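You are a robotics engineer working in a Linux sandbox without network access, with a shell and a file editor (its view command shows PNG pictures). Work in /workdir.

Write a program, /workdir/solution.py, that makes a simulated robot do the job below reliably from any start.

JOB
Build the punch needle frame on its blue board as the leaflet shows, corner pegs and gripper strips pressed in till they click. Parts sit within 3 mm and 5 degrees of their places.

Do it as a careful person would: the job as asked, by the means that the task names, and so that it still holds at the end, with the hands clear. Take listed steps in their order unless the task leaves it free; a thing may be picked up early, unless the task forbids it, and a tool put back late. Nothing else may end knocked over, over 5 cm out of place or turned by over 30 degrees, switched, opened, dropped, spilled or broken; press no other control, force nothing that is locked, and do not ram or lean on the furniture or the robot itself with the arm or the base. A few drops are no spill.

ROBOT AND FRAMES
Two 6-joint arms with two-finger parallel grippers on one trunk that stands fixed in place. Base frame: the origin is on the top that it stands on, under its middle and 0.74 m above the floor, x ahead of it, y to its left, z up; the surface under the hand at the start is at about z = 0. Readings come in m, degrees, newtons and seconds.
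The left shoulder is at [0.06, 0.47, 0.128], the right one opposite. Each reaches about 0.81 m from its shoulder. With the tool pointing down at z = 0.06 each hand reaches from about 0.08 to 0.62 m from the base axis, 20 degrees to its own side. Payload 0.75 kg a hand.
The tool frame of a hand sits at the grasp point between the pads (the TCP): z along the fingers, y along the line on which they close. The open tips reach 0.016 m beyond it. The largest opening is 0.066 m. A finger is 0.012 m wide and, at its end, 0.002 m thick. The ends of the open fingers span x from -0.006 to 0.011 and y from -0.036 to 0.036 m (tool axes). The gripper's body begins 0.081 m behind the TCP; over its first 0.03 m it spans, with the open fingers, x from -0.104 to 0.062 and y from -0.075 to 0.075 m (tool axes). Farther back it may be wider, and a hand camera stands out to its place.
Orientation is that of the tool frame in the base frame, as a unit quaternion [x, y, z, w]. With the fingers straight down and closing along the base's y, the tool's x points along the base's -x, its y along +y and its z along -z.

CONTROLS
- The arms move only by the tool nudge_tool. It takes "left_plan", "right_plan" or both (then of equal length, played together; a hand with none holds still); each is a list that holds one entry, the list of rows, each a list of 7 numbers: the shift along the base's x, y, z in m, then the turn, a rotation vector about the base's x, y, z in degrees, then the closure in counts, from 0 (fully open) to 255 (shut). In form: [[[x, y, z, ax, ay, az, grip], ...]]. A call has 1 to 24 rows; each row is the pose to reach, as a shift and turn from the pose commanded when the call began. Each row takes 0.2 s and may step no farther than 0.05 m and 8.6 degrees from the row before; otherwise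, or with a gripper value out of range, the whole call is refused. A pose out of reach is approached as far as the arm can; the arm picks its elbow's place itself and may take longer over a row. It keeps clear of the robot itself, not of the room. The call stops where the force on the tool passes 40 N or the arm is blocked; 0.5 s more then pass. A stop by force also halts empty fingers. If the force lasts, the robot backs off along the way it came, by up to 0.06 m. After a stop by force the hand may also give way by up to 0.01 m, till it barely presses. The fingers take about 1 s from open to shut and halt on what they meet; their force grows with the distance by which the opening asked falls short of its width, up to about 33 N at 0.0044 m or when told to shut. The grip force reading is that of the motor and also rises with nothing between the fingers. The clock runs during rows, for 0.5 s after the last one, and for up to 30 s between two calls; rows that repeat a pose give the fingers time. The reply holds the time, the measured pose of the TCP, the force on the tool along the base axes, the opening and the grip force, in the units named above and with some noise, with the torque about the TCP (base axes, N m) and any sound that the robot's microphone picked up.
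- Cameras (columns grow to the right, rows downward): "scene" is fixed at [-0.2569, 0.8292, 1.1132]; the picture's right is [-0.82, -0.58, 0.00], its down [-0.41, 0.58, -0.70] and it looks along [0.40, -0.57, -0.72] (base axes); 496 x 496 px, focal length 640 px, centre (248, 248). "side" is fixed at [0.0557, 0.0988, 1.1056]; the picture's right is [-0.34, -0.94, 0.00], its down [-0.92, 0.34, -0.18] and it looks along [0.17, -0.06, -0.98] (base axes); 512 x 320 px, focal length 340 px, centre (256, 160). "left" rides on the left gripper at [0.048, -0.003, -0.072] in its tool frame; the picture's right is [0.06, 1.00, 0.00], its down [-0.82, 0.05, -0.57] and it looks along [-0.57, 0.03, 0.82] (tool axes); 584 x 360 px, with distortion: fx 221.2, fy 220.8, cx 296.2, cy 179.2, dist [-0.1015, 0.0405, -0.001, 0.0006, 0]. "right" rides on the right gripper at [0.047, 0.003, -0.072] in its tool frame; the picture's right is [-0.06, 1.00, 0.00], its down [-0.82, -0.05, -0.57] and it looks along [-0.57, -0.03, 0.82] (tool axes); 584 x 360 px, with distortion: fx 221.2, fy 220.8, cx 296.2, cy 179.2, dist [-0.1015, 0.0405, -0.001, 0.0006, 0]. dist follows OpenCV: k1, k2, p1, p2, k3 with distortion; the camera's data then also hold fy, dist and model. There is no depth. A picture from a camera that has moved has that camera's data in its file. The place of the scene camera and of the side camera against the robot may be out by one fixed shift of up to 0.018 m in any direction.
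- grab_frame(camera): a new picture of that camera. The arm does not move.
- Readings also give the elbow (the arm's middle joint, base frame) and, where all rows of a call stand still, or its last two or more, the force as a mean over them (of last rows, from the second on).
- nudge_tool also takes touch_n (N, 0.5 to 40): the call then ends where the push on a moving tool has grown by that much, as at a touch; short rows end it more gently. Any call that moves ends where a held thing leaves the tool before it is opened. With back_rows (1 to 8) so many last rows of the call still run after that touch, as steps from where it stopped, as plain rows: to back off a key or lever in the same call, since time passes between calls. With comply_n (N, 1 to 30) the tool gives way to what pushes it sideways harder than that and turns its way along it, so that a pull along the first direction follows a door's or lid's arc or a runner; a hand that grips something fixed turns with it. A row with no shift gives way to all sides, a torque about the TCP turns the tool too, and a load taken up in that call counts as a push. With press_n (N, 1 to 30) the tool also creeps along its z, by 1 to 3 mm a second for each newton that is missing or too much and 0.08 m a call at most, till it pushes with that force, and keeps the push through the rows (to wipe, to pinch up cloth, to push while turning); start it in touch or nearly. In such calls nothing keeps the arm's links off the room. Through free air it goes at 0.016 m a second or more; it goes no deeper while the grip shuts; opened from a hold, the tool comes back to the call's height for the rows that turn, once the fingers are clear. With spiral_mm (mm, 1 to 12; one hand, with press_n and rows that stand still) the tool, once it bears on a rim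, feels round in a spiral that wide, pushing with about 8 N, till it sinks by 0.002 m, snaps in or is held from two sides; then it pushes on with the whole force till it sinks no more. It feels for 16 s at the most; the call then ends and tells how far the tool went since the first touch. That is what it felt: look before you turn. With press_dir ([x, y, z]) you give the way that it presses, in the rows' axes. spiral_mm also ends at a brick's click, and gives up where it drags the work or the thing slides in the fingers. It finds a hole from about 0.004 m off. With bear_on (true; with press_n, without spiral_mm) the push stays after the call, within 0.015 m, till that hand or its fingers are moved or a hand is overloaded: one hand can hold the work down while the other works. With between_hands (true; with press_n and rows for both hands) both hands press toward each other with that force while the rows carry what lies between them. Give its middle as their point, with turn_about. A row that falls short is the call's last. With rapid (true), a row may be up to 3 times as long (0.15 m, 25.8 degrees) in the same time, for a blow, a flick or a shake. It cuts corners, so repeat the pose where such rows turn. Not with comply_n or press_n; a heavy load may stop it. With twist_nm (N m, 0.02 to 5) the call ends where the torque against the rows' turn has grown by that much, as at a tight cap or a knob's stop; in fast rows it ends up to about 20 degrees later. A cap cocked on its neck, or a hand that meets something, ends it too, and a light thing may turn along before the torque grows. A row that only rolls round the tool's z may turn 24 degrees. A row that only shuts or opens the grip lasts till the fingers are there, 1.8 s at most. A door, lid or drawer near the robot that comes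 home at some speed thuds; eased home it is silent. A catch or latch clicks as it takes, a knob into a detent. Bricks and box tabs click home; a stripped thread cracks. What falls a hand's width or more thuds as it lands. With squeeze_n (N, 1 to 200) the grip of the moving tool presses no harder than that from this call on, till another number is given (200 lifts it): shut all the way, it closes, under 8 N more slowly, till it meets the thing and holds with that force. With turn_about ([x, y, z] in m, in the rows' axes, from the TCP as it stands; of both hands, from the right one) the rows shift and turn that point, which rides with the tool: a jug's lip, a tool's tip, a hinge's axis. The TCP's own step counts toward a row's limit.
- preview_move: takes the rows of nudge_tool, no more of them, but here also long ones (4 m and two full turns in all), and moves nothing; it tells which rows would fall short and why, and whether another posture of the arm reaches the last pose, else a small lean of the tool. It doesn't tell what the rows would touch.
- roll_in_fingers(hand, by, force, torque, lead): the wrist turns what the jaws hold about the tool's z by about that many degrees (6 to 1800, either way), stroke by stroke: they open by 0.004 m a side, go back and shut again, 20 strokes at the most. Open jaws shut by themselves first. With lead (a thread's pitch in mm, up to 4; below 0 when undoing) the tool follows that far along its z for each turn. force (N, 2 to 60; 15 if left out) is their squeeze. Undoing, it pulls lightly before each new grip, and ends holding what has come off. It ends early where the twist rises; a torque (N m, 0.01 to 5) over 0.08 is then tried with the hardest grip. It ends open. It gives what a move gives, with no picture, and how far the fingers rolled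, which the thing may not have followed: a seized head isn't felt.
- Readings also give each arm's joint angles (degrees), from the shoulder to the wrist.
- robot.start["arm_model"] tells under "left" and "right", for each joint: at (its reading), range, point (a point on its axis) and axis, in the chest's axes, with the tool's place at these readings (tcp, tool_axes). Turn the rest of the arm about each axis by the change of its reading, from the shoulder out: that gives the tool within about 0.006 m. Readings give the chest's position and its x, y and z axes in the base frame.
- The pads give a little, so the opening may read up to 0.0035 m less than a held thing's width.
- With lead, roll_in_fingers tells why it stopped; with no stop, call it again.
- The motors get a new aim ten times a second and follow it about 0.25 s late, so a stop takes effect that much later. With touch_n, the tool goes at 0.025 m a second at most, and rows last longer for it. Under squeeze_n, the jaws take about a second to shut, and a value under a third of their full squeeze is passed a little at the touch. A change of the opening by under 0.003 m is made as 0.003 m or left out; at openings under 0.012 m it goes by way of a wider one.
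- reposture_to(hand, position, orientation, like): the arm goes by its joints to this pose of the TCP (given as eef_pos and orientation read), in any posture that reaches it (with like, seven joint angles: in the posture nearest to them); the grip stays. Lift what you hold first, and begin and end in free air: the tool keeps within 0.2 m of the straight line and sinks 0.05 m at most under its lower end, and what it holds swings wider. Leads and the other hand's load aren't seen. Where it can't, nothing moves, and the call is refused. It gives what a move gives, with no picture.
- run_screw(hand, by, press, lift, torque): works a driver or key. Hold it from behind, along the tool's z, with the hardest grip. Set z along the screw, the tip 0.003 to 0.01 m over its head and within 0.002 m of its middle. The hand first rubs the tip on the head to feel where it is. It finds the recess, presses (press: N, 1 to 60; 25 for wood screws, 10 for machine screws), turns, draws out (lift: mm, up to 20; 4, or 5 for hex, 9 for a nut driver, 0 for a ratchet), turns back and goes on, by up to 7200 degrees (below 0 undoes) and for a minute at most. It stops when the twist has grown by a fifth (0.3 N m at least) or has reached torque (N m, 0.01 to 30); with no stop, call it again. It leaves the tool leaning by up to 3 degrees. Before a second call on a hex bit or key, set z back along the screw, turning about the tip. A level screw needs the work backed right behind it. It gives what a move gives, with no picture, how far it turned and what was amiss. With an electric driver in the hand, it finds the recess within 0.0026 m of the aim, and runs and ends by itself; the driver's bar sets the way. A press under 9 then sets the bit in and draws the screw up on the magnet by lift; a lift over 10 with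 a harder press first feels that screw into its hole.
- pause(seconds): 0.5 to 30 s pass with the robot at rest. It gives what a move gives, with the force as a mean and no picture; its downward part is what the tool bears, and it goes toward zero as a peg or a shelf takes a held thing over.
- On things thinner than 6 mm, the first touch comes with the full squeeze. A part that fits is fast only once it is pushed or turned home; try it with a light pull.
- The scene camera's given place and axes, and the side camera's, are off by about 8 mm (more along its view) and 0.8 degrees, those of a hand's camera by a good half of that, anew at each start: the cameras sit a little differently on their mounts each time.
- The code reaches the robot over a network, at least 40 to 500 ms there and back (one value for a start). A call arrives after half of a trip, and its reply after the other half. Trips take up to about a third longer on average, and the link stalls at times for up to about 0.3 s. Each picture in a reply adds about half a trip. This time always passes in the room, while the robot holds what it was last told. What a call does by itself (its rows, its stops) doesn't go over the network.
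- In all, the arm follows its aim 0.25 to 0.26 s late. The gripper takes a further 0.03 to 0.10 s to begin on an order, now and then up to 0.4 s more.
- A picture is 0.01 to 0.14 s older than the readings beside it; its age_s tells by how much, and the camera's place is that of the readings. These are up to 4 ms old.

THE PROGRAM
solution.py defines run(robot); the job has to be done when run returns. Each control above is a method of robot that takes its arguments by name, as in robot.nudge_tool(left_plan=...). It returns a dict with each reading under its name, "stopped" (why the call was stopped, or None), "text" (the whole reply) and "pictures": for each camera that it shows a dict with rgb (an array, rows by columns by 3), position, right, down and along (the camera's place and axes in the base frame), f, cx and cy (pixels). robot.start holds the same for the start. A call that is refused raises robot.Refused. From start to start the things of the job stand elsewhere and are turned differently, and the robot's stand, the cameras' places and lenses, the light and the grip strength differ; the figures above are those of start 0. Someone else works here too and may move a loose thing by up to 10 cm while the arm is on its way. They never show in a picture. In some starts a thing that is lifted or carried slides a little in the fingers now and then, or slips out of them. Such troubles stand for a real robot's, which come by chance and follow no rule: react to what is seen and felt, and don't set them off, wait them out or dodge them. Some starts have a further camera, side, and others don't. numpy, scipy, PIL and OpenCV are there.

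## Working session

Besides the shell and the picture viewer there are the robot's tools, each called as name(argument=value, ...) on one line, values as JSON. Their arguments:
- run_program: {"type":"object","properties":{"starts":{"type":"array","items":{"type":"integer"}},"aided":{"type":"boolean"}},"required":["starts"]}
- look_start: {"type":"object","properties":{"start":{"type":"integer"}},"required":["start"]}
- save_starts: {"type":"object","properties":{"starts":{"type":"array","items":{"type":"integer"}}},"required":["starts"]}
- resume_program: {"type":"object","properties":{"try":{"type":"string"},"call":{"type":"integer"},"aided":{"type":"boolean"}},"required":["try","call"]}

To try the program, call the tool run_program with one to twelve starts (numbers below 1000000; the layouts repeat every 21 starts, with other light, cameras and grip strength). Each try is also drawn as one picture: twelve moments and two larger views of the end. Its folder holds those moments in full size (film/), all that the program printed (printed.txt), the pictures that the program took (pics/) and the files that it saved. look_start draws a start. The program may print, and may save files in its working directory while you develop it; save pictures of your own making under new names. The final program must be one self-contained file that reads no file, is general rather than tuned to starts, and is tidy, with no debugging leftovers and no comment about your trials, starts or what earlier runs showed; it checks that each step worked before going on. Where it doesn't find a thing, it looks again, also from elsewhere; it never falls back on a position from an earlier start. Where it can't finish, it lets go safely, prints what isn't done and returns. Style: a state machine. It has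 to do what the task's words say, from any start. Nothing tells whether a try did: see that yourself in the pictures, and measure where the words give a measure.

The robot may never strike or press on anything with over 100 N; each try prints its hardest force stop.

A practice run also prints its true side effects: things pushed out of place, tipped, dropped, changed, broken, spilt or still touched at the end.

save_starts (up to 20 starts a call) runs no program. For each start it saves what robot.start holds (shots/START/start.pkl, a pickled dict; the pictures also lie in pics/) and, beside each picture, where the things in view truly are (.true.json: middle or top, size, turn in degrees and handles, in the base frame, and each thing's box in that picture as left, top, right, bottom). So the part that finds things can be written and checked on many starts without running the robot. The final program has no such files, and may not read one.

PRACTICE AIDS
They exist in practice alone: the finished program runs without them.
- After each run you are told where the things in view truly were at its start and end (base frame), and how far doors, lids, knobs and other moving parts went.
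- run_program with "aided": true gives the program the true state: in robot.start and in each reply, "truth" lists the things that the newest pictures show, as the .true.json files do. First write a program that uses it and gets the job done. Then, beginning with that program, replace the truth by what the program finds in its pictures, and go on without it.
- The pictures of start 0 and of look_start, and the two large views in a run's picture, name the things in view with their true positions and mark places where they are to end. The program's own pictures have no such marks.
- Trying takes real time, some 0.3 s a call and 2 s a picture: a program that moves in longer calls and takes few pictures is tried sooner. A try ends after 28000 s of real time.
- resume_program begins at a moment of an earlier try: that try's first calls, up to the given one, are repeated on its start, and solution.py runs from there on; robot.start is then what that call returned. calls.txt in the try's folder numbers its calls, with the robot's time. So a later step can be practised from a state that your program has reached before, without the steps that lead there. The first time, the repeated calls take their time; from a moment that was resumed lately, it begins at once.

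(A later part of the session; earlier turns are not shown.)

```bash
cd /workdir; cat src/h_*.py src/i_*.py
```

```text
# ------------------------------------------------------------------ hands

JOINT_SETS = np.array(list(itertools.product((0, 1), repeat=6)))[1:]
JOINT_JUMP = np.array([0.08, 0.08, 0.1, 0.2, 0.25, 0.2]) * DEG


def viewpoint(target, yaw, distance, slant=0.0):
    """The tool's pose at which the free part of its camera's picture shows the target."""
    R = turn(Z * yaw) @ turn(Y * (16 * DEG - slant)) @ DOWN
    return pose(np.array(target) - R @ (SIGHT * distance + CAMERA_PLACE), R)


class Hand:
    """An arm with its gripper and its camera, moved in the terms of the room."""

    def __init__(self, arm, world, planner, palette):
        self.arm, self.name, self.world, self.planner, self.palette = arm, arm.name, world, planner, palette
        self.side = 1 if self.name == "left" else -1
        self.other = None

    @property
    def T(self):
        return self.world.tool(self.name, self.arm.q)[0]

    @property
    def load(self):
        return next((part for part in self.world.parts if part.holder == self.name), None)

    def points(self):
        """Points on the hand and on what it holds, in the tool frame."""
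        points, part = hand_points(self.arm.width), self.load
        if part:
            corners = part.shape.corners
            points = np.vstack([points, carry(part.T, np.linspace(corners[:4], corners[4:], 9).reshape(-1, 3))])
        return points

    def take_readings(self):
        self.other.arm.read(self.arm.reply)
        for hand in (self, self.other):
            self.world.follow_arm(hand.name, hand.arm.q)

    def snap(self):
        self.arm.rest()
        self.take_readings()
        self.check_load()
        frame = self.arm.robot.grab_frame(camera=self.name)["pictures"][self.name]
        q = self.arm.chain.inverse(camera_pose(frame) @ inverse(self.world.stated_mount[self.name]))
        picture = Picture(frame, self.name, q, self.arm.width)
        self.palette.classify(picture)
        return picture

    def look(self):
        picture = self.snap()
        self.world.observe(picture)
        return picture

    def open_to(self, width):
        if abs(width - self.arm.width) > 0.0015 or self.arm.grip == 255:
            self.arm.set_opening(width)

    def close(self):
        self.arm.set_opening(0)
        self.arm.rest()
        self.take_readings()

    def check_load(self):
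        part = self.load
        if part and self.arm.width < part.width - 0.005:
            self.world.forget(part)
            raise Setback(f"the {part.kind} slipped out of the {self.name} hand")

    def run(self, postures):
        free = self.arm.run(postures)
        self.take_readings()
        self.check_load()
        if not free:
            self.planner.failures[self.name].append(self.world.tool(self.name, postures[-1])[0])
            raise Setback(f"the {self.name} arm didn't get there: {self.arm.reply['stopped'] or 'out of reach'}")

    def slide(self, *goals, stride=0.012):
        """Goes straight through poses nearby."""
        stops = [self.arm.T] + [self.world.reading_for(self.name, goal) for goal in goals]
        self.run([q for a, b in zip(stops, stops[1:]) for q in self.arm.line(a, b, stride)])

    def raised(self, T):
        """The pose above T in which all clears the parts, drawn in as far as the arm's reach calls for."""
        T = shifted(T, Z * max(0, CARRY_HEIGHT - carry(T, self.points())[:, 2].min()))
        inward = unit((self.arm.chain.shoulder - T[:3, 3]) * (1, 1, 0))
        for _ in range(10):
            if self.planner.posture(self.name, T)[2] > JOINT_LOW[2]:
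                break
            T = shifted(T, 0.004 * inward)
        return T

    def risk(self, postures):
        """How near a way comes to the fixtures, the parts, the other hand and the joints' limits."""
        offset = self.world.errors[self.name][OFFSET]
        points = np.array([carry(self.arm.chain.forward(q + offset)[0], self.points()[::3]) for q in postures])
        other = carry(self.other.T, self.other.points()[::7])
        gaps = (self.planner.fixture_gap(points).min(1) - 0.025, points[..., 2].min(1) - CARRY_HEIGHT + 0.004,
                norm(points[:, ::3, None] - other, axis=3).min((1, 2)) - 0.08, np.array([joint_margin(q) for q in postures]))
        return sum(max(0, min(0, gap[0], gap[-1]) - gap.min()) for gap in gaps) + 1e-4 * len(postures)

    def travel(self, goal):
        """Goes up, over and down, by way of the board's middle where the direct way is tight."""
        arm, reading = self.arm, lambda T: self.world.reading_for(self.name, T)
        start, end = self.raised(self.T), self.raised(goal)
        middle = (start[:3, 3] + end[:3, 3]) / 2
        hubs = [middle + 0.02 * Z] + [np.array([0.3, y, middle[2] + 0.01]) for y in (middle[1], 0.25 * self.side)]
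        routes = []
        for vias in [[]] + [[pose(hub, T[:3, :3]) for T in (start, end)] for hub in hubs]:
            stops = [arm.chain.inverse(reading(T)) for T in (start, *vias, end)]
            routes.append([stops[0]] + [q for a, b in zip(stops, stops[1:]) for q in arm.between(a, b)])
            if self.risk(routes[-1]) < 0.008:
                break
        route = min(routes, key=self.risk)
        self.run(arm.line(arm.T, reading(start), 0.02) + route[1:] + arm.line(reading(end), reading(goal), 0.02))

    def settle(self, goal, marks, tolerance, tries=8, scale=np.diag([1, 1, 0.4])):
        """Turns as few joints as will do till the marks, points in the tool frame, are where the goal has them."""
        arm, aim = self.arm, self.world.reading_for(self.name, goal)
        for attempt in range(tries + 1):
            T, points, axes = arm.chain.forward(arm.q)
            at = carry(T, marks)
            miss = (carry(aim, marks) - at) @ scale
            worst = norm(miss, axis=1).max()
            if worst < tolerance or attempt == tries:
                return worst
            wanted = np.r_[miss.ravel() / np.sqrt(len(at)), 0.015 * step_between(T, aim)[3:]]
            levers = np.cross(axes[:, None], at - points[:, None]) @ scale / np.sqrt(len(at))
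            J = np.c_[levers.reshape(6, -1), 0.015 * axes].T
            options = []
            for moved in JOINT_SETS:
                K = J * moved
                change = np.linalg.solve(K.T @ K + 1e-5 * np.eye(6), K.T @ wanted)
                options.append((norm(wanted - K @ change) ** 2 + norm(K * JOINT_JUMP) ** 2, change))
            self.run([arm.q + min(options, key=lambda option: option[0])[1]])

    def see(self, *bodies):
        """Looks, and makes sure that these are where they are thought to be."""
        self.look()
        for body in bodies:
            if body.seen != self.world.clock:
                body.missed += 2
                raise Setback(f"the {body.kind} is not where it was")

    def approach(self, goal):
        """Goes to a pose with the other hand out of the way, and opens if there is no load."""
        self.other.park()
        self.travel(goal)
        if not self.load:
            self.open_to(FULL_OPENING)

    def look_about(self, goal):
        """Looks from both sides of a pose, where the load hides less of what lies under it."""
        for offset in (-0.07, 0.05):
            T = self.raised(goal @ pose(X * offset))
            if np.isfinite(self.planner.awkwardness(self.name, T)) and self.planner.fixture_gap(carry(T, self.points())).min() > 0:
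                self.travel(T)
                self.look()

    def take(self, part, move):
        """From over the part: closes round it, and makes sure that the pads have its width between them."""
        aim = lambda: self.world.locate(part)[0] @ move.grasp.tool
        depth = FINGER_TIP[2] - carry(inverse(move.grasp.tool), part.shape.corners)[:, 2].clip(0).min() + 0.005
        part.failed_grasps.append(move.grasp.tool)
        self.open_to(move.opening)
        self.slide(backed(aim(), depth))
        self.look()
        self.settle(backed(aim(), depth), FINGER_TIP[None], 0.0007, tries=4)
        self.slide(aim(), stride=0.008)
        self.settle(aim(), FINGER_TIP[None], 0.001, tries=2, scale=np.eye(3))
        self.close()
        if not -0.0037 < self.arm.width - move.grasp.width < 0.0025:
            self.world.loosen(part, SLIPPED if part.holder else MOVED[part.kind])
            raise Setback(f"the fingers missed the {part.kind}")
        self.world.grip(part, self.name, inverse(move.grasp.tool))
        part.width, part.failed_grasps = move.grasp.width, []
        if part.kind == "peg":
            part.T = hanging(part.T, Z)

    def sink(self, aim, marks, aside):
        """Lines the load up just over an opening and lowers it by the shoulder alone; true if it went in."""
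        arm = self.arm
        _, points, axes = arm.chain.forward(arm.q)
        arc = np.cross(axes[1], carry(aim(), marks).mean(0) - points[1])
        rise = arc / arc[2]
        self.settle(shifted(aim(), 0.0035 * rise + aside), marks, 0.0005, 10, np.array([X, Y, (-rise[0], -rise[1], 0.15)]))
        height = lambda: (carry(self.T, marks) - carry(aim(), marks))[:, 2].mean()
        for angle in ((height() + 0.004) / -arc[2] + (arm.play(arm.q) + arm.q - arm.command)[1], 0.45 * DEG, 0.45 * DEG):
            arm.lean(angle)
            self.take_readings()
            if height() < -0.0022:
                break
        self.look()
        return height() < -0.0022

    def push_till_click(self, most_force, most_way):
        """Pushes straight down, harder while it gets no farther. Each joint's command leads by what that force bends it."""
        arm, force = self.arm, 0.0
        clicks, floor = arm.clicks, arm.T[2, 3] - most_way
        while force <= most_force and arm.T[2, 3] > floor and arm.clicks == clicks:
            T, points, axes = arm.chain.forward(arm.q + self.world.errors[self.name][OFFSET])
            levers, height = -np.cross(axes, carry(T, FINGER_TIP) - points)[:, 2], arm.T[2, 3]
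            descent = arm.chain.inverse(shifted(arm.T, -0.003 * Z)) - arm.q
            way = np.sign(descent) * (abs(descent) > 0.1 * DEG)
            if not arm.lead_to(arm.q + descent + way * arm.play(arm.q) + force * levers / STIFFNESS, way):
                break
            force += 4 * (height - arm.T[2, 3] < 0.0015)
        arm.lead_to(arm.q, np.zeros(6))
        self.take_readings()
        return arm.clicks > clicks

    def let_go(self, opening):
        part = self.load
        self.open_to(opening)
        self.world.rehome(part, None)
        self.world.loosen(part, six(0.002, 0.1) if part.kind == "peg" else six(0.0007, (0.015, 0.015, 0.005)))
        self.slide(backed(self.T, HOVER))

    def park(self):
        if self.side * self.T[1, 3] < 0.36 or self.T[2, 3] < 0.12:
            self.travel(pose((0.28, 0.42 * self.side, 0.16), turn(-Z * self.side * 30 * DEG) @ DOWN))

# ------------------------------------------------------------------ the frame

ENTRY = {"long bar": 0.0, "short bar": BAR_HEIGHT, "peg": SHANK_LENGTH, "long strip": GROOVE_DEPTH, "short strip": GROOVE_DEPTH}
MARKS = {kind: np.outer((1, -1), X * reach) for kind, reach in
         (("long bar", LONG_NOTCH), ("short bar", SHORT_NOTCH), ("long strip", 0.07), ("short strip", 0.055))}
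MARKS["peg"] = -SHANK_LENGTH * Z[None]
IN_SLOT = {"long bar": (0.02, 0.02, 0.004), "short bar": (0.014, 0.006, 0.028), "peg": (0.003, 0.003, 0.019),
           "long strip": (0.002, 0.002, 0.0027), "short strip": (0.002, 0.002, 0.0027)}
UNSEATED = {"short bar": six((0.004, 0.0003, 0.005), (0.01, 0.05, 0)), "peg": six((0, 0, 0.004), 0.01),
            "long strip": six((0.002, 0.0002, 0.002), (0.03, 0.02, 0)), "short strip": six((0.002, 0.0002, 0.002), (0.03, 0.025, 0))}
IN_LINE, LEVEL = np.array([0.003, 0.002, 0.003]), 0.003


@dataclass(eq=False)
class Slot:
    """A part's place in the frame, and the places of the bars that carry it."""
    kind: str
    nominal: np.ndarray
    hosts: list = field(default_factory=list)
    part: Body = None
    clicked: bool = False
    tries: int = 0
    lead: int = 0


class Frame:
    """The leaflet's steps as slots in their order. The frame stands wherever its first long bar has come to lie."""

    def __init__(self, world):
        self.world, self.site = world, None
        self.longs = [Slot("long bar", flat(0, side * SHORT_NOTCH, BAR_HEIGHT / 2, 0)) for side in (1, -1)]
        self.shorts = [Slot("short bar", flat(end * LONG_NOTCH, 0, BAR_HEIGHT / 2, np.pi / 2), self.longs) for end in (1, -1)]
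        pegs = [Slot("peg", bar.nominal @ pose((end * SHORT_NOTCH, 0, BAR_HEIGHT / 2)), [bar]) for bar in self.shorts for end in (1, -1)]
        strips = [Slot(bar.kind.replace("bar", "strip"), bar.nominal @ pose(Z * ((BAR_HEIGHT + STRIP_HEIGHT) / 2 - GROOVE_DEPTH)), [bar])
                  for bar in self.longs + self.shorts]
        self.slots = self.longs + self.shorts + pegs + strips

    def choose_site(self):
        """A place on the felt that the building arm reaches well and that few parts have to leave."""
        board = self.world.board.T

        def cost(site):
            covered = sum(self.overlaps(site, SITE_HALF + 0.01, part) for part in self.world.loose_parts() if part.kind != "long bar")
            return covered + ((site[1, 3] - 0.17) / 0.06) ** 2 + 10 * (site[1, 3] < 0.11)

        ends = FELT_HALF[1] - SITE_HALF[0] - 0.015
        self.site = min((board @ flat(-0.02, along, BOARD_TOP, np.pi / 2) for along in np.arange(-0.1, ends, 0.005)), key=cost)

    @staticmethod
    def overlaps(T, half, part):
        """Whether a part reaches into the rectangle of these half sizes round T."""
        corners = part.shape.corners
        points = carry(inverse(T) @ part.T, np.linspace(corners[:4], corners[4:], 25).reshape(-1, 3))
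        return (abs(points[:, :2]) < half).all(1).any()

    def bar_pose(self, slot):
        """The pose of the bar in a slot, taken the way round that the slot has."""
        T = slot.part.T
        return T if T[:3, 0] @ (self.site @ slot.nominal)[:3, 0] > 0 else T @ HALF_TURN

    def follow_bars(self):
        first = next((slot for slot in self.longs if slot.part and slot.part.placed), None)
        if first:
            self.site = levelled(self.bar_pose(first)) @ inverse(first.nominal)

    def seat(self, slot):
        """Where the part of a slot has to end, by the bars that are there."""
        self.follow_bars()
        if not slot.hosts:
            return self.site @ slot.nominal
        if len(slot.hosts) == 1:
            return self.bar_pose(slot.hosts[0]) @ inverse(slot.hosts[0].nominal) @ slot.nominal
        a, b = (carry(self.bar_pose(host), X * slot.nominal[0, 3]) for host in slot.hosts)
        return flat(*(a + b) / 2, np.arctan2(*(a - b)[1::-1]))

    def goals(self, slot):
        """The seat in each turn that the part may have in it; over a peg, the camera is best inside the frame."""
        seat = self.seat(slot)
        if slot.kind != "peg":
            return [(0.0, seat), (0.0, seat @ HALF_TURN)]
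        inward = unit((self.site[:3, 3] - seat[:3, 3]) * (1, 1, 0))
        return [(1 - T[:3, 0] @ inward, T) for T in (seat @ flat(0, 0, 0, yaw * DEG) for yaw in range(15, 360, 30))]

    def misfit(self, slot, part):
        """How far a part's ends are from their places: along the slot, across it and in height."""
        T, marks = inverse(self.seat(slot)) @ part.T, MARKS[slot.kind]
        if T[2, 2] < 0.95:
            return np.full(3, np.inf)
        return abs(carry(T if T[0, 0] > 0 else T @ HALF_TURN, marks) - marks).max(0)

    def parts(self):
        return [slot.part for slot in self.slots if slot.part and slot.part.placed]

    def review(self):
        """Notes which part is in which slot. What has clicked, or carries something, stays while it is seen there."""
        for slot in self.slots:
            carried = all(host.part for host in slot.hosts)
            if slot.part and slot.part.placed:
                held_fast = slot.clicked or any(other.part for other in self.slots if slot in other.hosts)
                slot.part.placed = carried and (self.misfit(slot, slot.part) < np.add(IN_SLOT[slot.kind], 0.005 * held_fast)).all()
            if not (slot.part and slot.part.placed):
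                slot.clicked, slot.part = False, None
                for part in self.world.loose_parts() if carried else ():
                    if not slot.part and part.kind == slot.kind and (self.misfit(slot, part) < IN_SLOT[slot.kind]).all():
                        slot.part, part.placed = part, True

    def notch_gaps(self, slot, T):
        """From the notches of a short bar at T to those of the long bars, in the axes of its seat."""
        notches = np.array([carry(self.bar_pose(host), X * slot.nominal[0, 3]) for host in slot.hosts])
        return (notches - carry(T, MARKS[slot.kind])) @ self.seat(slot)[:3, :3]

    def skew(self, slot):
        """The turn that would set a short bar's seat square to the long bars."""
        along = sum(self.bar_pose(host)[:3, 0] for host in slot.hosts) @ self.seat(slot)[:3, :3]
        return np.arctan2(along[0], -along[1])

    def is_done(self, slot):
        if slot.part is None or "bar" not in slot.kind:
            return slot.clicked
        if slot.hosts:
            return self.misfit(slot, slot.part)[2] < LEVEL or any(other.clicked for other in self.slots if slot in other.hosts)
        return any(short.part for short in self.shorts) or (self.misfit(slot, slot.part) < IN_LINE * (1 + 0.15 * slot.tries)).all()

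    def undone(self):
        return [slot for slot in self.slots if not self.is_done(slot)]

    def step(self):
        """The slots that are left of the leaflet's present step."""
        undone = self.undone()
        return [slot for slot in undone if slot.kind == undone[0].kind]

    def blockers(self, slot):
        seat, half = self.seat(slot), SHAPES[slot.kind].high[:2] + 0.008
        return [part for part in self.world.loose_parts() if self.overlaps(seat, half, part)]

    def loosen(self, shift=0 * Z):
        """Work on the frame may have shifted it a little, and its bars against each other till the pegs are in."""
        for part in self.parts():
            part.T = shifted(part.T, shift)
        self.world.loosen_together(self.parts(), six((0.002, 0.002, 0), (0, 0, 0.012)), self.site[:3, 3])
        for slot in self.longs + self.shorts:
            if slot.part and slot.part.placed and not any(other.clicked for other in self.slots):
                self.world.loosen(slot.part, six((0.0007, 0.0007, 0), (0, 0, 0.005)))
```

```bash
cd /workdir; cat src/e_*.py src/j_*.py
```

```text
# ------------------------------------------------------------------ what is known

HANDS = ("left", "right")
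OFFSET, SAG, BASE, TOOL, DRIFT, MOUNT = (slice(a, b) for a, b in ((0, 6), (6, 10), (10, 16), (16, 22), (22, 28), (28, 34)))
ARM_TERMS = 34


def six(shift, angle):
    return np.r_[np.broadcast_to(shift, 3), np.broadcast_to(angle, 3)].astype(float)


DRIFT_SPREAD = six(0.0003, 0.0012)
ARM_SPREAD = np.r_[0.012, 0.008, 0.012, 0.035, 0.035, 0.04, 0.001, 0.002, 0.005, 0.005,
                   six((0.006, 0.003, 0.002), (0.004, 0.008, 0.003)), six(0.0006, 0.003), DRIFT_SPREAD, six(0.005, 0.005)]
MODEL_ERROR = np.diag(six(0.00015, 0.0015) ** 2)
GOOD, SURE = 0.65, 0.88
MOVED = {kind: six((0.004, 0.004, 0.002), (0.03, 0.03, 0.05)) for kind in KIT}
MOVED.update(board=six((0.003, 0.003, 0), (0, 0, 0.008)), peg=six((0.003, 0.003, 0.002), (0.1, 0.1, 0.2)))
SLIPPED, ROLLED = six((0.004, 0.0005, 0.003), (0.02, 0.12, 0.02)), six((0.0004, 0.0004, 0), (0, 0, 0.01))


def camera_pose(frame):
    u, _, v = np.linalg.svd(np.array([frame["right"], frame["down"], frame["along"]]).T)
    return pose(frame["position"], u @ v)


def unspun(T, way):
    """A round part's pose, turned about its own z till its x points most nearly that way."""
    y = unit(np.cross(T[:3, 2], way))
    return pose(T[:3, 3], np.c_[np.cross(y, T[:3, 2]), y, T[:3, 2]])


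def hanging(T, down):
    """A peg's pose with its x toward `down`, unless the peg itself points that way."""
    return unspun(T, down if abs(T[:3, 2] @ down) < 0.9 else X)


@dataclass(eq=False)
class Body:
    """The board or a part. T is its pose in the room, or in the tool frame of the hand that holds it."""
    kind: str
    slot: slice
    T: np.ndarray = None
    holder: str = None
    width: float = 0.0
    last_place: np.ndarray = None
    seen: int = -1
    missed: int = 0
    placed: bool = False
    pins_known: bool = False
    moves: int = 0
    failed_grasps: list = field(default_factory=list)

    @property
    def shape(self):
        return SHAPES[self.kind]


class World:
    """A Kalman filter over the errors of both arms and their cameras and the poses of the board and the parts."""

    def __init__(self, arms, start):
        self.chains = {h: arms[h].chain for h in HANDS}
        self.stated_mount = {h: inverse(arms[h].T) @ camera_pose(start["pictures"][h]) for h in HANDS}
        self.first = {h: i * ARM_TERMS for i, h in enumerate(HANDS)}
        self.errors = {h: np.zeros(ARM_TERMS) for h in HANDS}
        self.last_q = {h: arms[h].q for h in HANDS}
        kinds = ["board"] + [kind for kind, count in KIT.items() for _ in range(count)]
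        self.bodies = [Body(kind, slice(2 * ARM_TERMS + 6 * i, 2 * ARM_TERMS + 6 * i + 6)) for i, kind in enumerate(kinds)]
        self.board, self.parts = self.bodies[0], self.bodies[1:]
        self.P = np.diag(np.r_[ARM_SPREAD, ARM_SPREAD, np.zeros(6 * len(kinds))] ** 2)
        self.rng = np.random.default_rng(0)
        self.clock = 0

    def columns(self, hand, terms):
        return slice(self.first[hand] + terms.start, self.first[hand] + terms.stop)

    def tool(self, hand, q):
        """The tool's true pose at these readings, and its twist for each term of the state."""
        e, chain = self.errors[hand], self.chains[hand]
        load = chain.gravity(q)[1:5]
        T, points, axes = chain.forward(q + e[OFFSET] + np.r_[0, e[SAG] * load, 0])
        base = pose(chain.shoulder + e[BASE][:3], turn(e[BASE][3:])) @ pose(-chain.shoulder)
        T = nudged(base @ T @ nudged(np.eye(4), e[TOOL]), e[DRIFT])
        H = np.zeros((6, len(self.P)))
        H[:, self.columns(hand, OFFSET)] = joints = np.r_[np.cross(points, axes).T, axes.T]
        H[:, self.columns(hand, SAG)] = joints[:, 1:5] * load
        H[:, self.columns(hand, BASE)] = twists(chain.shoulder)
        H[:, self.columns(hand, TOOL)] = twists(T[:3, 3], T[:3, :3])
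        H[:, self.columns(hand, DRIFT)] = twists(T[:3, 3])
        return T, H

    def reading_for(self, hand, goal):
        """What the arm must read for the tool to be truly at the goal."""
        aim = goal
        for _ in range(4):
            aim = nudged(aim, step_between(self.tool(hand, self.chains[hand].inverse(aim))[0], goal))
        return aim

    def mount(self, hand):
        return nudged(self.stated_mount[hand], self.errors[hand][MOUNT])

    def camera(self, picture):
        T, H = self.tool(picture.hand, picture.q)
        C = T @ self.mount(picture.hand)
        H[:, self.columns(picture.hand, MOUNT)] = twists(C[:3, 3], T[:3, :3])
        return C, H

    def locate(self, body):
        """A body's pose in the room, and its twist for each term of the state."""
        parent, H = self.tool(body.holder, self.last_q[body.holder]) if body.holder else (np.eye(4), np.zeros((6, len(self.P))))
        T = parent @ body.T
        H[:, body.slot] = twists(T[:3, 3], parent[:3, :3])
        return T, H

    def put(self, body, T, spread, holder=None):
        """Starts a body's estimate anew."""
        body.T, body.holder, body.missed = T, holder, 0
        self.P[body.slot, :] = self.P[:, body.slot] = 0
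        self.loosen(body, spread)

    def attach(self, body, T, host):
        """Starts a body's estimate anew, at a pose that is fixed to another body."""
        J = np.eye(len(self.P))
        J[body.slot] = 0
        J[body.slot, host.slot] = twists(host.T[:3, 3] - T[:3, 3])
        body.T, self.P = T, J @ self.P @ J.T
        self.loosen(body, six(0.0003, 0.004))

    def forget(self, body):
        body.last_place = self.locate(body)[0][:3, 3]
        body.T, body.holder, body.missed, body.placed, body.failed_grasps = None, None, 0, False, []

    def loose_parts(self):
        return [part for part in self.parts if part.T is not None and not part.holder and not part.placed]

    def rehome(self, body, holder):
        """From now on the body moves with that hand, or stays in the room."""
        T, H = self.locate(body)
        parent, parent_terms = self.tool(holder, self.last_q[holder]) if holder else (np.eye(4), 0)
        J = np.eye(len(self.P))
        J[body.slot] = np.linalg.solve(twists(T[:3, 3], parent[:3, :3]), H - parent_terms)
        self.P = J @ self.P @ J.T
        body.T, body.holder = inverse(parent) @ T, holder

    def grip(self, body, hand, planned):
        """The closing pads centre the body and square it; along them it stays where it was."""
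        self.rehome(body, hand)
        tip = pose(FINGER_TIP)
        if body.kind == "peg":
            body.T = unspun(body.T, planned[:3, 0])
        slip = step_between(tip, body.T @ inverse(planned) @ tip)
        free = np.array([1, 0, 1, 0, 1, 0])
        body.T = nudged(tip, slip * free) @ inverse(tip) @ planned
        self.P[body.slot, :] *= free[:, None]
        self.P[:, body.slot] *= free
        self.loosen(body, six(0.0004, 0.05 if body.kind == "peg" else (0.012, 0.012, 0.005)))
        body.placed = False

    def save(self):
        return self.P.copy(), {h: e.copy() for h, e in self.errors.items()}, [body.T for body in self.bodies]

    def restore(self, saved):
        self.P, self.errors = saved[0].copy(), {h: e.copy() for h, e in saved[1].items()}
        for body, T in zip(self.bodies, saved[2]):
            body.T, body.missed = T, 0

    def loosen(self, body, spread, axes=np.eye(3)):
        self.loosen_together([body], spread, FINGER_TIP if body.holder else body.T[:3, 3], axes)

    def loosen_together(self, bodies, spread, pivot, axes=np.eye(3)):
        """Allows that the bodies have shifted, and turned about the pivot, as one."""
        J = np.zeros((len(self.P), 6))
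        for body in bodies:
            J[body.slot] = twists(pivot - body.T[:3, 3], axes) * spread
        self.P = self.P + J @ J.T

    def follow_arm(self, hand, q):
        """The part of the arm's error that no term explains is forgotten as the arm moves on."""
        keep = np.exp(-norm(q - self.last_q[hand]) / 0.4 - 0.01)
        drift = self.columns(hand, DRIFT)
        self.errors[hand][DRIFT] *= keep
        self.P[drift, :] *= keep
        self.P[:, drift] *= keep
        self.P[drift, drift] += np.diag(DRIFT_SPREAD ** 2) * (1 - keep ** 2)
        self.last_q[hand] = q

    def shift_state(self, change):
        for hand in HANDS:
            self.errors[hand] = self.errors[hand] + change[self.columns(hand, slice(0, ARM_TERMS))]
        for body in self.bodies:
            if body.T is not None:
                T = nudged(body.T, change[body.slot])
                body.T = unspun(T, body.T[:3, 0]) if body.kind == "peg" else T

    def relation(self, picture, body):
        """The camera's and the body's pose, and the body's step against the camera for each term of the state."""
        C, camera_terms = self.camera(picture)
        T, body_terms = self.locate(body) if body else self.tool(picture.hand, picture.q)
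        return C, T, twists(-T[:3, 3]) @ (body_terms - camera_terms)

    def absorb(self, picture, body, match):
        """Corrects the state by a match that was made with the present covariance."""
        C, T, H = self.relation(picture, body)
        cross = self.P @ H.T
        cover = H @ cross + MODEL_ERROR
        wanted = inverse(C) @ nudged(T, (H @ cross) @ np.linalg.solve(cover, match.step))
        gain = np.linalg.solve(cover, cross.T).T
        self.shift_state(gain @ match.step)
        C, T, _ = self.relation(picture, body)
        self.shift_state(gain @ step_between(T, C @ wanted))
        self.P -= cross @ np.linalg.solve(np.eye(6) + match.information @ cover, match.information) @ cross.T
        self.P = (self.P + self.P.T) / 2

    def constrain(self, H, gap, spread, gate=np.inf):
        """Takes in that H times the state's error is `gap`, unless that is too unlikely."""
        cross = self.P @ H.T
        weigh = np.linalg.inv(H @ cross + np.diag(spread ** 2))
        if gap @ weigh @ gap > gate ** 2:
            return False
        self.shift_state(cross @ weigh @ gap)
        self.P -= cross @ weigh @ cross.T
        return True

    def screens(self, body):
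        """What may stand between a camera and the body."""
        return [(other.shape, self.locate(other)[0], -2e-4 if other.placed else 5e-4)
                for other in self.bodies if other is not body and other.T is not None]

    def match(self, picture, body):
        """Fits a body (None for the camera's own fingers) to the picture; None where too little of it shows."""
        C, T, H = self.relation(picture, body)
        cover = H @ self.P @ H.T + MODEL_ERROR
        if body is None:
            outline = Outline(picture, C, finger_shape(picture.width), T, [], own=True)
        else:
            outline = Outline(picture, C, body.shape, T, self.screens(body))
        if outline.count < 12 or outline.scant and outline.sway(cover) > 1.5:
            return None
        match = outline.fit(cover, self.rng)
        if body and (body.holder or match.edges > 0.85 and match.count >= 40):
            match.fill = 1.0
        return match if match.count >= max(12, outline.count / 3) and (match.quality > 0.8 or not outline.scant) else None

    def learn_mount(self, pictures):
        """Finds how one camera truly sits on its gripper from the outline of the fingers."""
        for picture in sorted(pictures, key=lambda p: -getattr(self.match(p, None), "quality", 0)):
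            match = self.match(picture, None)
            if match and match.quality > 0.85:
                self.absorb(picture, None, match)

    def observe(self, picture):
        """Fits all that the picture should show, the surest first, and notes what has moved or is gone."""
        self.clock += 1
        self.follow_arm(picture.hand, picture.q)
        picture.mask_fingers(self.mount(picture.hand))
        picture.matches = {}
        for body in sorted((b for b in self.bodies if b.T is not None), key=self.doubt):
            if body.kind == "peg" and not (body.holder or body.placed):
                self.loosen(body, ROLLED)
            match = self.match(picture, body)
            if match is None:
                continue
            if match.quality < SURE:
                tight = self.P
                self.loosen(body, SLIPPED if body.holder else MOVED[body.kind])
                wide = self.match(picture, body)
                if wide and wide.count >= 20 and wide.quality > max(GOOD + 0.1, match.quality + 0.1):
                    match = wide
                else:
                    self.P = tight
            picture.matches[body] = match
            if match.quality > GOOD:
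                self.absorb(picture, body, match)
                self.lay_flat(body)
                body.seen, body.missed = self.clock, 0
            elif match.quality < 0.45 and match.edges < 0.7 and match.count >= 20:
                body.missed += 1
        picture.camera = self.camera(picture)[0]

    def doubt(self, body):
        """How far the body's middle may be off."""
        return np.sqrt(np.trace(self.P[body.slot, body.slot][:3, :3]))

    def on_felt(self, points, margin=0.0):
        return (abs(carry(inverse(self.board.T), points)[..., :2]) < FELT_HALF - margin).all(-1)

    def lay_flat(self, body):
        """A part that is seen lying about level on the felt or the table lies exactly so."""
        if body.holder or body is self.board:
            return
        peg, centre = body.kind == "peg", body.T[:3, 3]
        if peg:
            body.T = hanging(body.T, -Z)
        axis = np.argmax(abs(body.T[2, :3]))
        tilt = swing(body.T[:3, axis] * np.sign(body.T[2, axis]), Z)
        gap = np.r_[BOARD_TOP * self.on_felt(centre) + body.shape.high[axis] - centre[2], tilt[:2]]
        near = abs(gap[0]) < 0.002 and norm(tilt) < (0.12 if peg else 0.03)
        even = self.on_felt(centre, 0.015) or not self.on_felt(carry(body.T, body.shape.corners), -0.006).any()
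        if near and even and self.P[body.slot, body.slot][2, 2] > 0.0002 ** 2:
            spread = np.array([0.0003, 0.03, 0.03] if peg else [0.00015, 0.002, 0.002])
            self.constrain(np.eye(len(self.P))[body.slot][2:5], gap, spread, gate=4)

# ------------------------------------------------------------------ tactics

BUILDER, FEEDER = HANDS
DETOUR = 5.0


def cheapest(options):
    """The option, a move or a tuple that begins with one, that costs least."""
    return min(options, key=lambda option: (option[0] if isinstance(option, tuple) else option).cost)


def plus(move, cost):
    return replace(move, cost=move.cost + cost)


class Tactics:
    """Finds each part's way to its slot: straight there, by way of the other hand, or by way of a better place."""

    def __init__(self, world, planner, frame):
        self.world, self.planner, self.frame = world, planner, frame

    def free_slots(self, part):
        """The slots of the present step that this part could go into now."""
        return [slot for slot in self.frame.step() if slot.kind == part.kind and not slot.part
                and all(blocker is part for blocker in self.frame.blockers(slot))]

    def seats(self, part):
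        return [goal for slot in self.free_slots(part) for goal in self.frame.goals(slot)]

    def resting_places(self, part, hand, up):
        """Poses on free ground, with the face `up` up, where the hand that needs the part next reaches it."""
        next_hand = BUILDER if part.kind != "peg" and up[2, 2] > 0.5 else FEEDER
        goals = []
        for cost, x, y, yaw in self.planner.spots(part, {hand, next_hand}, self.frame.site):
            for T in (resting(self.world, part.kind, x, y, yaw + flip) for flip in (0, np.pi)):
                if part.kind == "peg":
                    tip = carry(T, MARKS["peg"][0])
                    goals += [(cost + 10, pose(tip, turn(-T[:3, 1] * 50 * DEG)) @ pose(-tip) @ T)]
                    cost += min(10, cheapest(Move(self.planner.awkwardness(FEEDER, T @ g.tool)) for g in shank_grasps()).cost)
                else:
                    T = shifted(T, Z * (abs(up[:3, 2] @ part.shape.high) - part.shape.high[2])) @ inverse(up)
                goals.append((cost, T))
        return goals

    def shifting(self, part, hands=HANDS):
        """The best way to take a part in order to set it down elsewhere."""
        up = np.eye(4) if part.kind == "peg" else side_up(part.T)
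        moves = [self.planner.best_pick([hand], part, any_grasps(part), self.resting_places(part, hand, up))
                 for hand in hands if self.planner.best_pick([hand], part, any_grasps(part))]
        return plus(cheapest(moves + [Move()]), DETOUR * (1 + part.moves))

    def fetching(self, part, hands=HANDS):
        """The best way to take a part, whether it is wanted now or only in the way."""
        planner, seats, feeder = self.planner, self.seats(part), [hand for hand in hands if hand == FEEDER]
        if not seats:
            direct = Move()
        elif part.kind != "peg":
            up = side_up(part.T)
            if up[2, 2] > 0.5:
                direct = planner.best_pick(hands, part, beam_grasps(part, up), seats)
            else:
                direct = planner.best_pick(hands, part, beam_grasps(part, up, at_end=True))
        elif part.T[2, 2] > 0.9:
            direct = planner.best_pick(hands, part, upright_peg_grasps(), seats)
        else:
            direct = planner.best_pick(feeder, part, shank_grasps() if part.T[2, 2] > -0.9 else [])
        return direct if direct.cost < DETOUR else cheapest([direct, self.shifting(part, hands)])

    def next_pick(self):
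        """A part that is wanted; else one that blocks a slot; else a neighbour that leaves the fingers no room."""
        step, loose = self.frame.step(), self.world.loose_parts()
        wanted = [part for part in loose if part.kind == step[0].kind]
        groups = [[part for part in wanted if self.free_slots(part)], min(map(self.frame.blockers, step), key=len)]
        crowded = [part.T for part in wanted + groups[1]] + [self.frame.seat(slot) for slot in step]
        nearness = lambda part: part.shape.distance(carry(inverse(part.T), np.array(crowded)[:, :3, 3])).min()
        groups += [[part] for part in sorted(loose, key=nearness) if part.kind != step[0].kind and nearness(part) < 0.05]
        for group in groups:
            move, part = cheapest([(self.fetching(part), part) for part in group] + [(Move(), None)])
            if move:
                return move, part
        return Move(), None

    def fitting(self, part):
        """The best slot for a held part, if the hand has it from above."""
        held = Grasp(inverse(part.T), part.width)
        slots = self.free_slots(part) if part.T[2, 2] < -0.8 else []
        return cheapest([(self.planner.best_place(part.holder, part, held, self.frame.goals(slot)), slot) for slot in slots] + [(Move(), None)])

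    def handing(self, part):
        """The best way for the other hand to take a held part from above, or at least a quarter turn nearer to it."""
        taker, seats = other_hand(part.holder), self.seats(part)
        if part.T[2, 2] < -0.8 or not seats:
            return Move()
        if part.kind == "peg":
            grasps = [g for g in upright_peg_grasps() if self.planner.best_place(taker, part, g, seats, DETOUR)]
        else:
            grasps = beam_grasps(part, np.eye(4) if part.T[2, 2] < 0.7 else pose(R=turn(X * np.pi / 2)))
        return self.planner.best_meeting(part, grasps)

    def setting_down(self, part):
        up = np.eye(4) if part.kind == "peg" else side_up(pose(R=DOWN) @ part.T)
        goals = [(cost + 500 * height, shifted(T, Z * height))
                 for cost, T in self.resting_places(part, part.holder, up) for height in (0, 0.004, 0.008, 0.016)]
        return plus(self.planner.best_place(part.holder, part, Grasp(inverse(part.T), part.width), goals), DETOUR * (1 + part.moves))
```

```bash
cd /workdir; cat src/b_*.py src/c_*.py
```

```text
# ------------------------------------------------------------------ shapes

FELT, WOOD, ORANGE, RED, GREEN, BROWN, ROBOT, OTHER = range(8)

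BOARD_TOP = 0.008
FELT_HALF = np.array([0.1408, 0.4262])
BOARD_HALF = np.array([0.145, 0.43])
RACK_CENTRE, RACK_HALF, RACK_PITCH = np.array([-0.013, -0.3855, 0.0195]), np.array([0.1073, 0.015, 0.0115]), 0.058
BAR_WIDTH, BAR_HEIGHT, NOTCH_WIDTH, HOLE_RADIUS = 0.030, 0.024, 0.0308, 0.0042
LONG_NOTCH, SHORT_NOTCH = 0.100, 0.080
GROOVE_WIDTH, GROOVE_DEPTH = 0.0155, 0.004
STRIP_WIDTH, STRIP_HEIGHT, PIN_PITCH = 0.014, 0.0115, 0.0035
HEAD_RADIUS, HEAD_LENGTH, SHANK_RADIUS, SHANK_LENGTH = 0.009, 0.014, 0.004, 0.021
SITE_HALF = np.array([0.13, 0.11])
FINGER_TIP = np.array([0.0035, 0.0, 0.0155])
SAMPLE_STEP, BEVEL = 0.002, 0.00013


class Shape:
    """Points on a thing's edges, each with its tangent and the normals of the two faces that meet there,
    and the boxes that the thing fills."""

    def __init__(self, stuff):
        self.stuff = stuff
        self.samples, self.boxes = [], []

    def edge(self, a, b, first, second, outline=True, stuff=None):
        a, b = np.array([a, b]) - BEVEL * outline * (first + second)
        count = max(2, round(norm(b - a) / SAMPLE_STEP))
        for i in range(count):
            self.samples.append((a + (b - a) * (i + 0.5) / count, unit(b - a), first, second, outline,
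                                 self.stuff if stuff is None else stuff, i - count // 2, norm(b - a) / count))

    def ring(self, centre, radius, first, facing, outline, count=16):
        for i in range(count):
            out = turn(Z * 2 * np.pi * i / count) @ X
            self.samples.append((centre + radius * out, np.cross(Z, out), first, facing * out, outline,
                                 self.stuff, i, 4 * np.pi * radius / count))

    def prism(self, profile, width, centre=(0, 0, 0), stuff=None):
        """A profile in x and z, anticlockwise, drawn out along y."""
        corners = np.array([(x, 0, z) for x, z in profile]) + centre
        ends = np.roll(corners, -1, axis=0)
        normals = np.cross(Y, unit(ends - corners))
        for a, b, normal, earlier in zip(corners, ends, normals, np.roll(normals, 1, axis=0)):
            for side in (Y, -Y):
                self.edge(a + side * width / 2, b + side * width / 2, normal, side, stuff=stuff)
            self.edge(a - Y * width / 2, a + Y * width / 2, normal, earlier, np.cross(normal, earlier)[1] > 0, stuff)

    def block(self, half, centre=(0, 0, 0), stuff=None):
        x, y, z = half
        self.prism([(-x, -z), (x, -z), (x, z), (-x, z)], 2 * y, centre, stuff)
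        self.boxes.append(np.r_[np.subtract(centre, half), np.add(centre, half)])

    def done(self, low, high):
        (self.point, self.tangent, self.first, self.second,
         self.outline, self.stuffs, self.rank, self.spacing) = map(np.array, zip(*self.samples))
        self.boxes, self.low, self.high = np.array(self.boxes), np.array(low), np.array(high)
        self.corners = np.array(list(itertools.product(*zip(low, high))))
        return self

    def seen_from(self, eye):
        """The edge points, their tangents and their outward directions, and which of them face the eye
        and lie on the outline."""
        sight = unit(eye - self.point)
        a, b = (sight * self.first).sum(1), (sight * self.second).sum(1)
        outline = self.outline & (a * b <= 0)
        shown = (np.maximum(a, b) > 0) & (outline | (np.minimum(abs(a), abs(b)) > 0.15))
        return self.point, self.tangent, self.first + self.second, shown, outline

    def hides(self, points, eye, margin):
        ray = eye - points
        ray[abs(ray) < 1e-9] = 1e-9
        a = (self.boxes[:, :3] - margin - points[:, None]) / ray[:, None]
        b = (self.boxes[:, 3:] + margin - points[:, None]) / ray[:, None]
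        enter, leave = np.minimum(a, b).max(2), np.maximum(a, b).min(2)
        return ((leave > np.maximum(enter, 0)) & (enter < 1)).any(1)

    def distance(self, points):
        """From each point to the thing, below zero inside it."""
        gap = np.maximum(self.boxes[:, :3] - points[:, None], points[:, None] - self.boxes[:, 3:])
        return (norm(np.maximum(gap, 0), axis=2) + np.minimum(gap.max(2), 0)).min(1)


class PegShape(Shape):
    """A peg along z, head up, with its origin under the head."""

    PROFILE = ((HEAD_LENGTH, 0.0063), (HEAD_LENGTH - 0.003, HEAD_RADIUS), (0.001, HEAD_RADIUS), (0, 0.008),
               (0, SHANK_RADIUS), (0.001 - SHANK_LENGTH, SHANK_RADIUS), (-SHANK_LENGTH, 0.003))

    def __init__(self):
        super().__init__(BROWN)
        slopes = [np.array([0.0, 1.0])] + [unit(np.array([z0 - z1, r1 - r0]))
                                           for (z0, r0), (z1, r1) in zip(self.PROFILE, self.PROFILE[1:])] + [np.array([0.0, -1.0])]
        self.flanks = []
        for i, (z, radius) in enumerate(self.PROFILE):
            if i != 4:
                count = 28 if radius > 0.005 else 14
                for k in range(count):
                    out = turn(Z * 2 * np.pi * k / count) @ X
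                    first, second = (s[0] * out + s[1] * Z for s in slopes[i:i + 2])
                    self.samples.append((z * Z + radius * out, np.cross(Z, out), first, second, True, BROWN, k, 0.004))
        self.rims = len(self.samples)
        for top, bottom, radius in ((HEAD_LENGTH - 0.004, 0.002, HEAD_RADIUS), (-0.002, 0.002 - SHANK_LENGTH, SHANK_RADIUS)):
            for side in (1, -1):
                for k, z in enumerate(np.arange(bottom, top + 1e-4, 0.002)):
                    self.samples.append((z * Z, Z, X, X, True, BROWN, k, 0.004))
                    self.flanks.append(side * radius)
        self.flanks = np.array(self.flanks)
        self.cylinders = ((0.0005, HEAD_LENGTH - 0.0005, HEAD_RADIUS), (0.0005 - SHANK_LENGTH, 0.001, SHANK_RADIUS))
        self.done((-HEAD_RADIUS, -HEAD_RADIUS, -SHANK_LENGTH), (HEAD_RADIUS, HEAD_RADIUS, HEAD_LENGTH))

    def seen_from(self, eye):
        point, tangent, outward, shown, outline = super().seen_from(eye)
        point, toward = point.copy(), unit(eye * [1, 1, 0])
        lean = np.minimum(abs(self.flanks) / max(norm(eye[:2]), 1e-6), 1)
        out = np.outer(lean, toward) + np.outer(np.sign(self.flanks) * np.sqrt(1 - lean ** 2), np.cross(Z, toward))
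        point[self.rims:] += out * abs(self.flanks)[:, None]
        outward[self.rims:], outline[self.rims:] = out, lean < 0.9
        return point, tangent, outward, outline | (shown & (point[:, 2] == HEAD_LENGTH) & (toward @ eye < eye[2])), outline

    def hides(self, points, eye, margin):
        ray, hit = eye - points, np.zeros(len(points), bool)
        for bottom, top, radius in self.cylinders:
            ends = np.sort((np.array([bottom - margin, top + margin]) - points[:, 2:]) / (ray[:, 2:] + 1e-12), axis=1)
            enter, leave = np.maximum(ends[:, 0], 0), np.minimum(ends[:, 1], 1)
            nearest = -(points[:, :2] * ray[:, :2]).sum(1) / ((ray[:, :2] ** 2).sum(1) + 1e-12)
            at = points + np.clip(nearest, enter, leave)[:, None] * ray
            hit |= (enter < leave) & (norm(at[:, :2], axis=1) < radius + margin)
        return hit

    def distance(self, points):
        gaps = [np.c_[norm(points[:, :2], axis=1) - radius, np.maximum(bottom - points[:, 2], points[:, 2] - top)]
                for bottom, top, radius in self.cylinders]
        return np.min([norm(np.maximum(g, 0), axis=1) + np.minimum(g.max(1), 0) for g in gaps], axis=0)


def bar_shape(stuff, length, notch, notches_up, groove):
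    shape = Shape(stuff)
    end, w, h = length / 2, BAR_WIDTH / 2, BAR_HEIGHT / 2
    a, b = notch - NOTCH_WIDTH / 2, notch + NOTCH_WIDTH / 2
    profile = [(-end, -h), (end, -h), (end, h), (b, h), (b, 0), (a, 0), (a, h), (-a, h), (-a, 0), (-b, 0), (-b, h), (-end, h)]
    shape.prism(profile if notches_up else [(-x, -z) for x, z in profile], BAR_WIDTH)
    x, y, floor = groove / 2, GROOVE_WIDTH / 2, h - GROOVE_DEPTH
    low, high = (-h, 0) if notches_up else (0, h)
    boxes = [(-a, -w, -h, a, w, floor)]
    for s in (1, -1):
        shape.edge((-x, s * y, h), (x, s * y, h), Z, -s * Y, False)
        shape.edge((s * x, -y, h), (s * x, y, h), Z, -s * X, False)
        shape.ring(np.array([s * notch, 0, high]), HOLE_RADIUS, Z, -1, False)
        boxes += [(-a, s * y, floor, a, s * w, h), (s * x, -w, floor, s * a, w, h),
                  (s * a, -w, low, s * b, w, high), (s * b, -w, -h, s * end, w, h)]
    shape.boxes = [np.r_[np.minimum(box[:3], box[3:]), np.maximum(box[:3], box[3:])] for box in boxes]
    return shape.done((-end, -w, -h), (end, w, h))


def strip_shape(stuff, length):
    shape, half = Shape(stuff), np.array([length, STRIP_WIDTH, STRIP_HEIGHT]) / 2
    shape.block(half)
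    return shape.done(-half, half)


def board_shape():
    shape = Shape(WOOD)
    x, y = FELT_HALF
    for s in (1, -1):
        shape.edge((-x, s * y, BOARD_TOP), (x, s * y, BOARD_TOP), Z + s * Y / 99, -Z + s * Y / 99, stuff=FELT)
        shape.edge((s * x, -y, BOARD_TOP), (s * x, y, BOARD_TOP), Z + s * X / 99, -Z + s * X / 99, stuff=FELT)
    shape.block(RACK_HALF, RACK_CENTRE)
    for i in range(4):
        shape.ring(RACK_CENTRE + ((i - 1.5) * RACK_PITCH, 0, RACK_HALF[2]), 0.0046, Z, -1, False)
    return shape.done((*-BOARD_HALF, 0), (*BOARD_HALF, RACK_CENTRE[2] + RACK_HALF[2]))


def finger_lines(width, side):
    """One finger's edges in the tool frame: far inner root, far tip, near tip, outer tip and outer shoulder."""
    far, near = np.array([-0.0014, width / 2, 0.0155]), np.array([0.0084, width / 2, 0.0155])
    outer = near + 0.002 * Y
    return np.array([far + 0.085 * np.array([-0.367, 0.103, -1]), far, near, outer,
                     outer + 0.036 * np.array([0.2, 0.438, -1])]) * [1, side, 1]


def finger_shape(width):
    shape = Shape(ROBOT)
    for side in (1, -1):
        root, far, near, outer, shoulder = finger_lines(width, side)
        for a, b, span, out in ((far, root, (0.05, 0.65), -side * Y), (far, near, (0.15, 0.85), -side * Y),
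                                (outer, shoulder, (0.06, 0.72), X + Z)):
            shape.edge(a + (b - a) * span[0], a + (b - a) * span[1], out / 99 + Z, out / 99 - Z)
    shape.boxes = np.zeros((0, 6))
    return shape.done((-0.03, -0.05, -0.05), (0.02, 0.05, 0.02))


SHAPES = {"board": board_shape(), "peg": PegShape(),
          "long bar": bar_shape(WOOD, 0.26, LONG_NOTCH, True, 0.1515),
          "short bar": bar_shape(ORANGE, 0.22, SHORT_NOTCH, False, 0.1113),
          "long strip": strip_shape(RED, 0.15), "short strip": strip_shape(GREEN, 0.11)}
KIT = {"long bar": 2, "short bar": 2, "long strip": 2, "short strip": 2, "peg": 4}

# ------------------------------------------------------------------ arms

FULL_OPENING = 0.066
JOINT_LOW = np.array([-170, -85, 18, -110, 14, -168]) * DEG
JOINT_HIGH = np.array([170, 78, 155, 110, 122, 168]) * DEG
LINK_WEIGHTS = (7.8, 4.9, 3.9, 5.9)
SHOULDER = np.eye(6)[1]
PLAY, PLAY_PER_NM = np.array([0.18, 0.42, 0.37, 0.13, 0.22, 0.2]) * DEG, 0.094 * DEG * SHOULDER
SAG_PER_NM = np.array([0, 0.195, 0.11, 1.3, 0.9, 0]) * DEG
STIFFNESS = np.array([80, 250, 290, 45, 60, 25])


class Setback(Exception):
    """A step went otherwise than planned."""


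def joint_margin(q):
    """How far a posture is from the nearest joint limit."""
    return np.minimum(q - JOINT_LOW, JOINT_HIGH - q).min()


class Chain:
    """Waist, shoulder, elbow and a ball wrist; all angles are zero with the arm straight up."""

    def __init__(self, model, chest):
        point = np.array(model["point"]) + chest
        self.shoulder = point[1]
        self.upper = norm(point[3] - point[1])
        self.fore = norm(point[5] - point[3])
        self.hand = norm(model["tcp"] + chest - point[5])

    def forward(self, q):
        """The tool's pose, and a point on and the direction of each joint's axis."""
        R, p = np.eye(3), self.shoulder
        points, axes = [], []
        for angle, axis, length in zip(q, (Z, Y, Y, Z, Y, Z), (0, self.upper, self.fore, 0, 0, self.hand)):
            points.append(p)
            axes.append(R @ axis)
            R = R @ turn(axis * angle)
            p = p + R[:, 2] * length
        return pose(p, R), np.array(points), np.array(axes)

    def inverse(self, T):
        w = T[:3, 3] - self.hand * T[:3, 2] - self.shoulder
        a, b = self.upper, self.fore
        elbow = np.arccos(np.clip((w @ w - a * a - b * b) / (2 * a * b), -1, 1))
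        waist = np.arctan2(w[1], w[0])
        lift = np.arctan2(norm(w[:2]), w[2]) - np.arctan2(b * np.sin(elbow), a + b * np.cos(elbow))
        R = (turn(Z * waist) @ turn(Y * (lift + elbow))).T @ T[:3, :3]
        return np.array([waist, lift, elbow, np.arctan2(R[1, 2], R[0, 2]),
                         np.arccos(np.clip(R[2, 2], -1, 1)), np.arctan2(R[2, 1], -R[2, 0])])

    def gravity(self, q):
        T, p, axes = self.forward(q)
        centres = np.array([(p[1] + p[2]) / 2, (p[2] + p[3]) / 2, p[4], (p[4] + T[:3, 3]) / 2])
        torque = np.zeros(6)
        for joint, first in ((1, 0), (2, 1), (3, 3), (4, 3)):
            lever = np.dot(LINK_WEIGHTS[first:], centres[first:] - p[joint])
            torque[joint] = lever[0] * axes[joint, 1] - lever[1] * axes[joint, 0]
        return torque


class Arm:
    """Moves one arm in the terms of its own readings, making up for the friction in its joints."""

    def __init__(self, robot, name):
        self.robot, self.name = robot, name
        start = robot.start
        self.chain = Chain(start["arm_model"][name], np.array(start["chest position"]))
        self.grip = self.clicks = 0
        self.read(start)
        self.command, self.way, self.extra_play = self.q, np.zeros(6), np.zeros(6)

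    def read(self, reply):
        self.reply = reply
        self.clicks += "snap" in reply.get("heard", "") or "click" in reply.get("heard", "")
        R = Rotation.from_quat(reply[self.name + "_orientation"]).as_matrix()
        self.T = pose(reply[self.name + "_eef_pos"], R)
        self.q = self.chain.inverse(self.T)
        self.width = reply[self.name + "_grip_width"]
        self.force = np.array(reply.get(self.name + "_mean force", reply[self.name + "_ft_force"]))

    def play(self, q):
        """By how much each joint's command must lead before the joint moves."""
        return PLAY + self.extra_play + PLAY_PER_NM * abs(self.chain.gravity(q))

    def steps_to(self, commands):
        """The shifts and turns from the present command to others, with the arm's sag made up for."""
        origin, *aims = (self.chain.forward(q - SAG_PER_NM * self.chain.gravity(q))[0] for q in (self.command, *commands))
        return [step_between(origin, aim) for aim in aims]

    def send(self, steps, **options):
        """Plays shifts and turns from the present command; false if the arm was stopped or fell short."""
        rows = [[*map(float, s[:3]), *map(float, s[3:] / DEG), int(self.grip)] for s in steps]
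        try:
            self.read(self.robot.nudge_tool(**{self.name + "_plan": [rows]}, **options))
        except self.robot.Refused as refusal:
            raise Setback(f"a move of the {self.name} arm was refused") from refusal
        if self.reply["stopped"] or "out of reach" in self.reply["text"]:
            self.command, self.way = self.q + SHOULDER * self.play(self.q), SHOULDER
            return False
        return True

    def rest(self, seconds=0.5):
        self.read(self.robot.pause(seconds=seconds))

    def follow(self, postures):
        """Runs through the postures. Each joint's command leads by its play, which is learnt where it turns back."""
        before = last = self.q
        commands, way, command = [], self.way, self.command
        for q in postures:
            moving = abs(q - last) > 0.03 * DEG
            way = np.where(moving, np.sign(q - last), way)
            command = np.where(moving, q + way * self.play(q), command)
            last = np.where(moving, q, last)
            commands.append(command)
        if not self.send(self.steps_to(commands + commands[-1:])):
            return False
        went = np.clip(way * (self.q - before) / DEG, 0, 1)
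        turned_back = (way * self.way < 0) & (abs(last - before) > 0.8 * DEG) & (abs(last - before).max() < 20 * DEG)
        learnt = 0.1 * turned_back * np.clip(way * (last - self.q), -PLAY, PLAY)
        self.extra_play = np.clip(self.extra_play + learnt, -PLAY / 2, PLAY)
        play = self.play(self.q)
        lead = (1 - went) * np.clip(command - self.q, -2 * play, 2 * play) + went * way * play
        self.command, self.way = self.q + lead, way
        return True

    def lead_to(self, command, way):
        """Moves the command, whether the arm can follow it or not."""
        steps = self.steps_to(np.linspace(self.command, command, 5)[1:])
        self.command, self.way = command, way
        return self.send(steps)

    def lean(self, angle):
        """Lowers the shoulder's command alone."""
        return self.lead_to(self.command + angle * SHOULDER, np.where(SHOULDER, 1, self.way))

    def between(self, a, b, stride=0.03):
        """Postures from a to b with all joints turning evenly, a row's step apart at most."""
        poses = [self.chain.forward(q)[0] for q in np.linspace(a, b, 7)]
        steps = np.array([step_between(A, B) for A, B in zip(poses, poses[1:])])
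        count = int(6 * max(norm(steps[:, :3], axis=1).max() / stride, norm(steps[:, 3:], axis=1).max() / (5.5 * DEG))) + 1
        return list(np.linspace(a, b, count + 1)[1:])

    def line(self, start, goal, stride):
        """Postures along a short straight way between two poses."""
        step = step_between(start, goal)
        count = int(max(norm(step[:3]) / stride, norm(step[3:]) / (4 * DEG))) + 1
        return [self.chain.inverse(nudged(start, step * (i + 1) / count)) for i in range(count)]

    def run(self, postures):
        """Runs through any number of postures; false if the arm was stopped or fell short."""
        for part in np.array_split(postures, len(postures) // 22 + 1):
            if not self.follow(part) or abs(self.q - part[-1]).max() > 4 * DEG:
                return False
        return True

    def set_opening(self, width):
        self.grip = round(255 * (1 - np.clip(width / FULL_OPENING, 0, 1)))
        self.send([np.zeros(6)] * 2)
```

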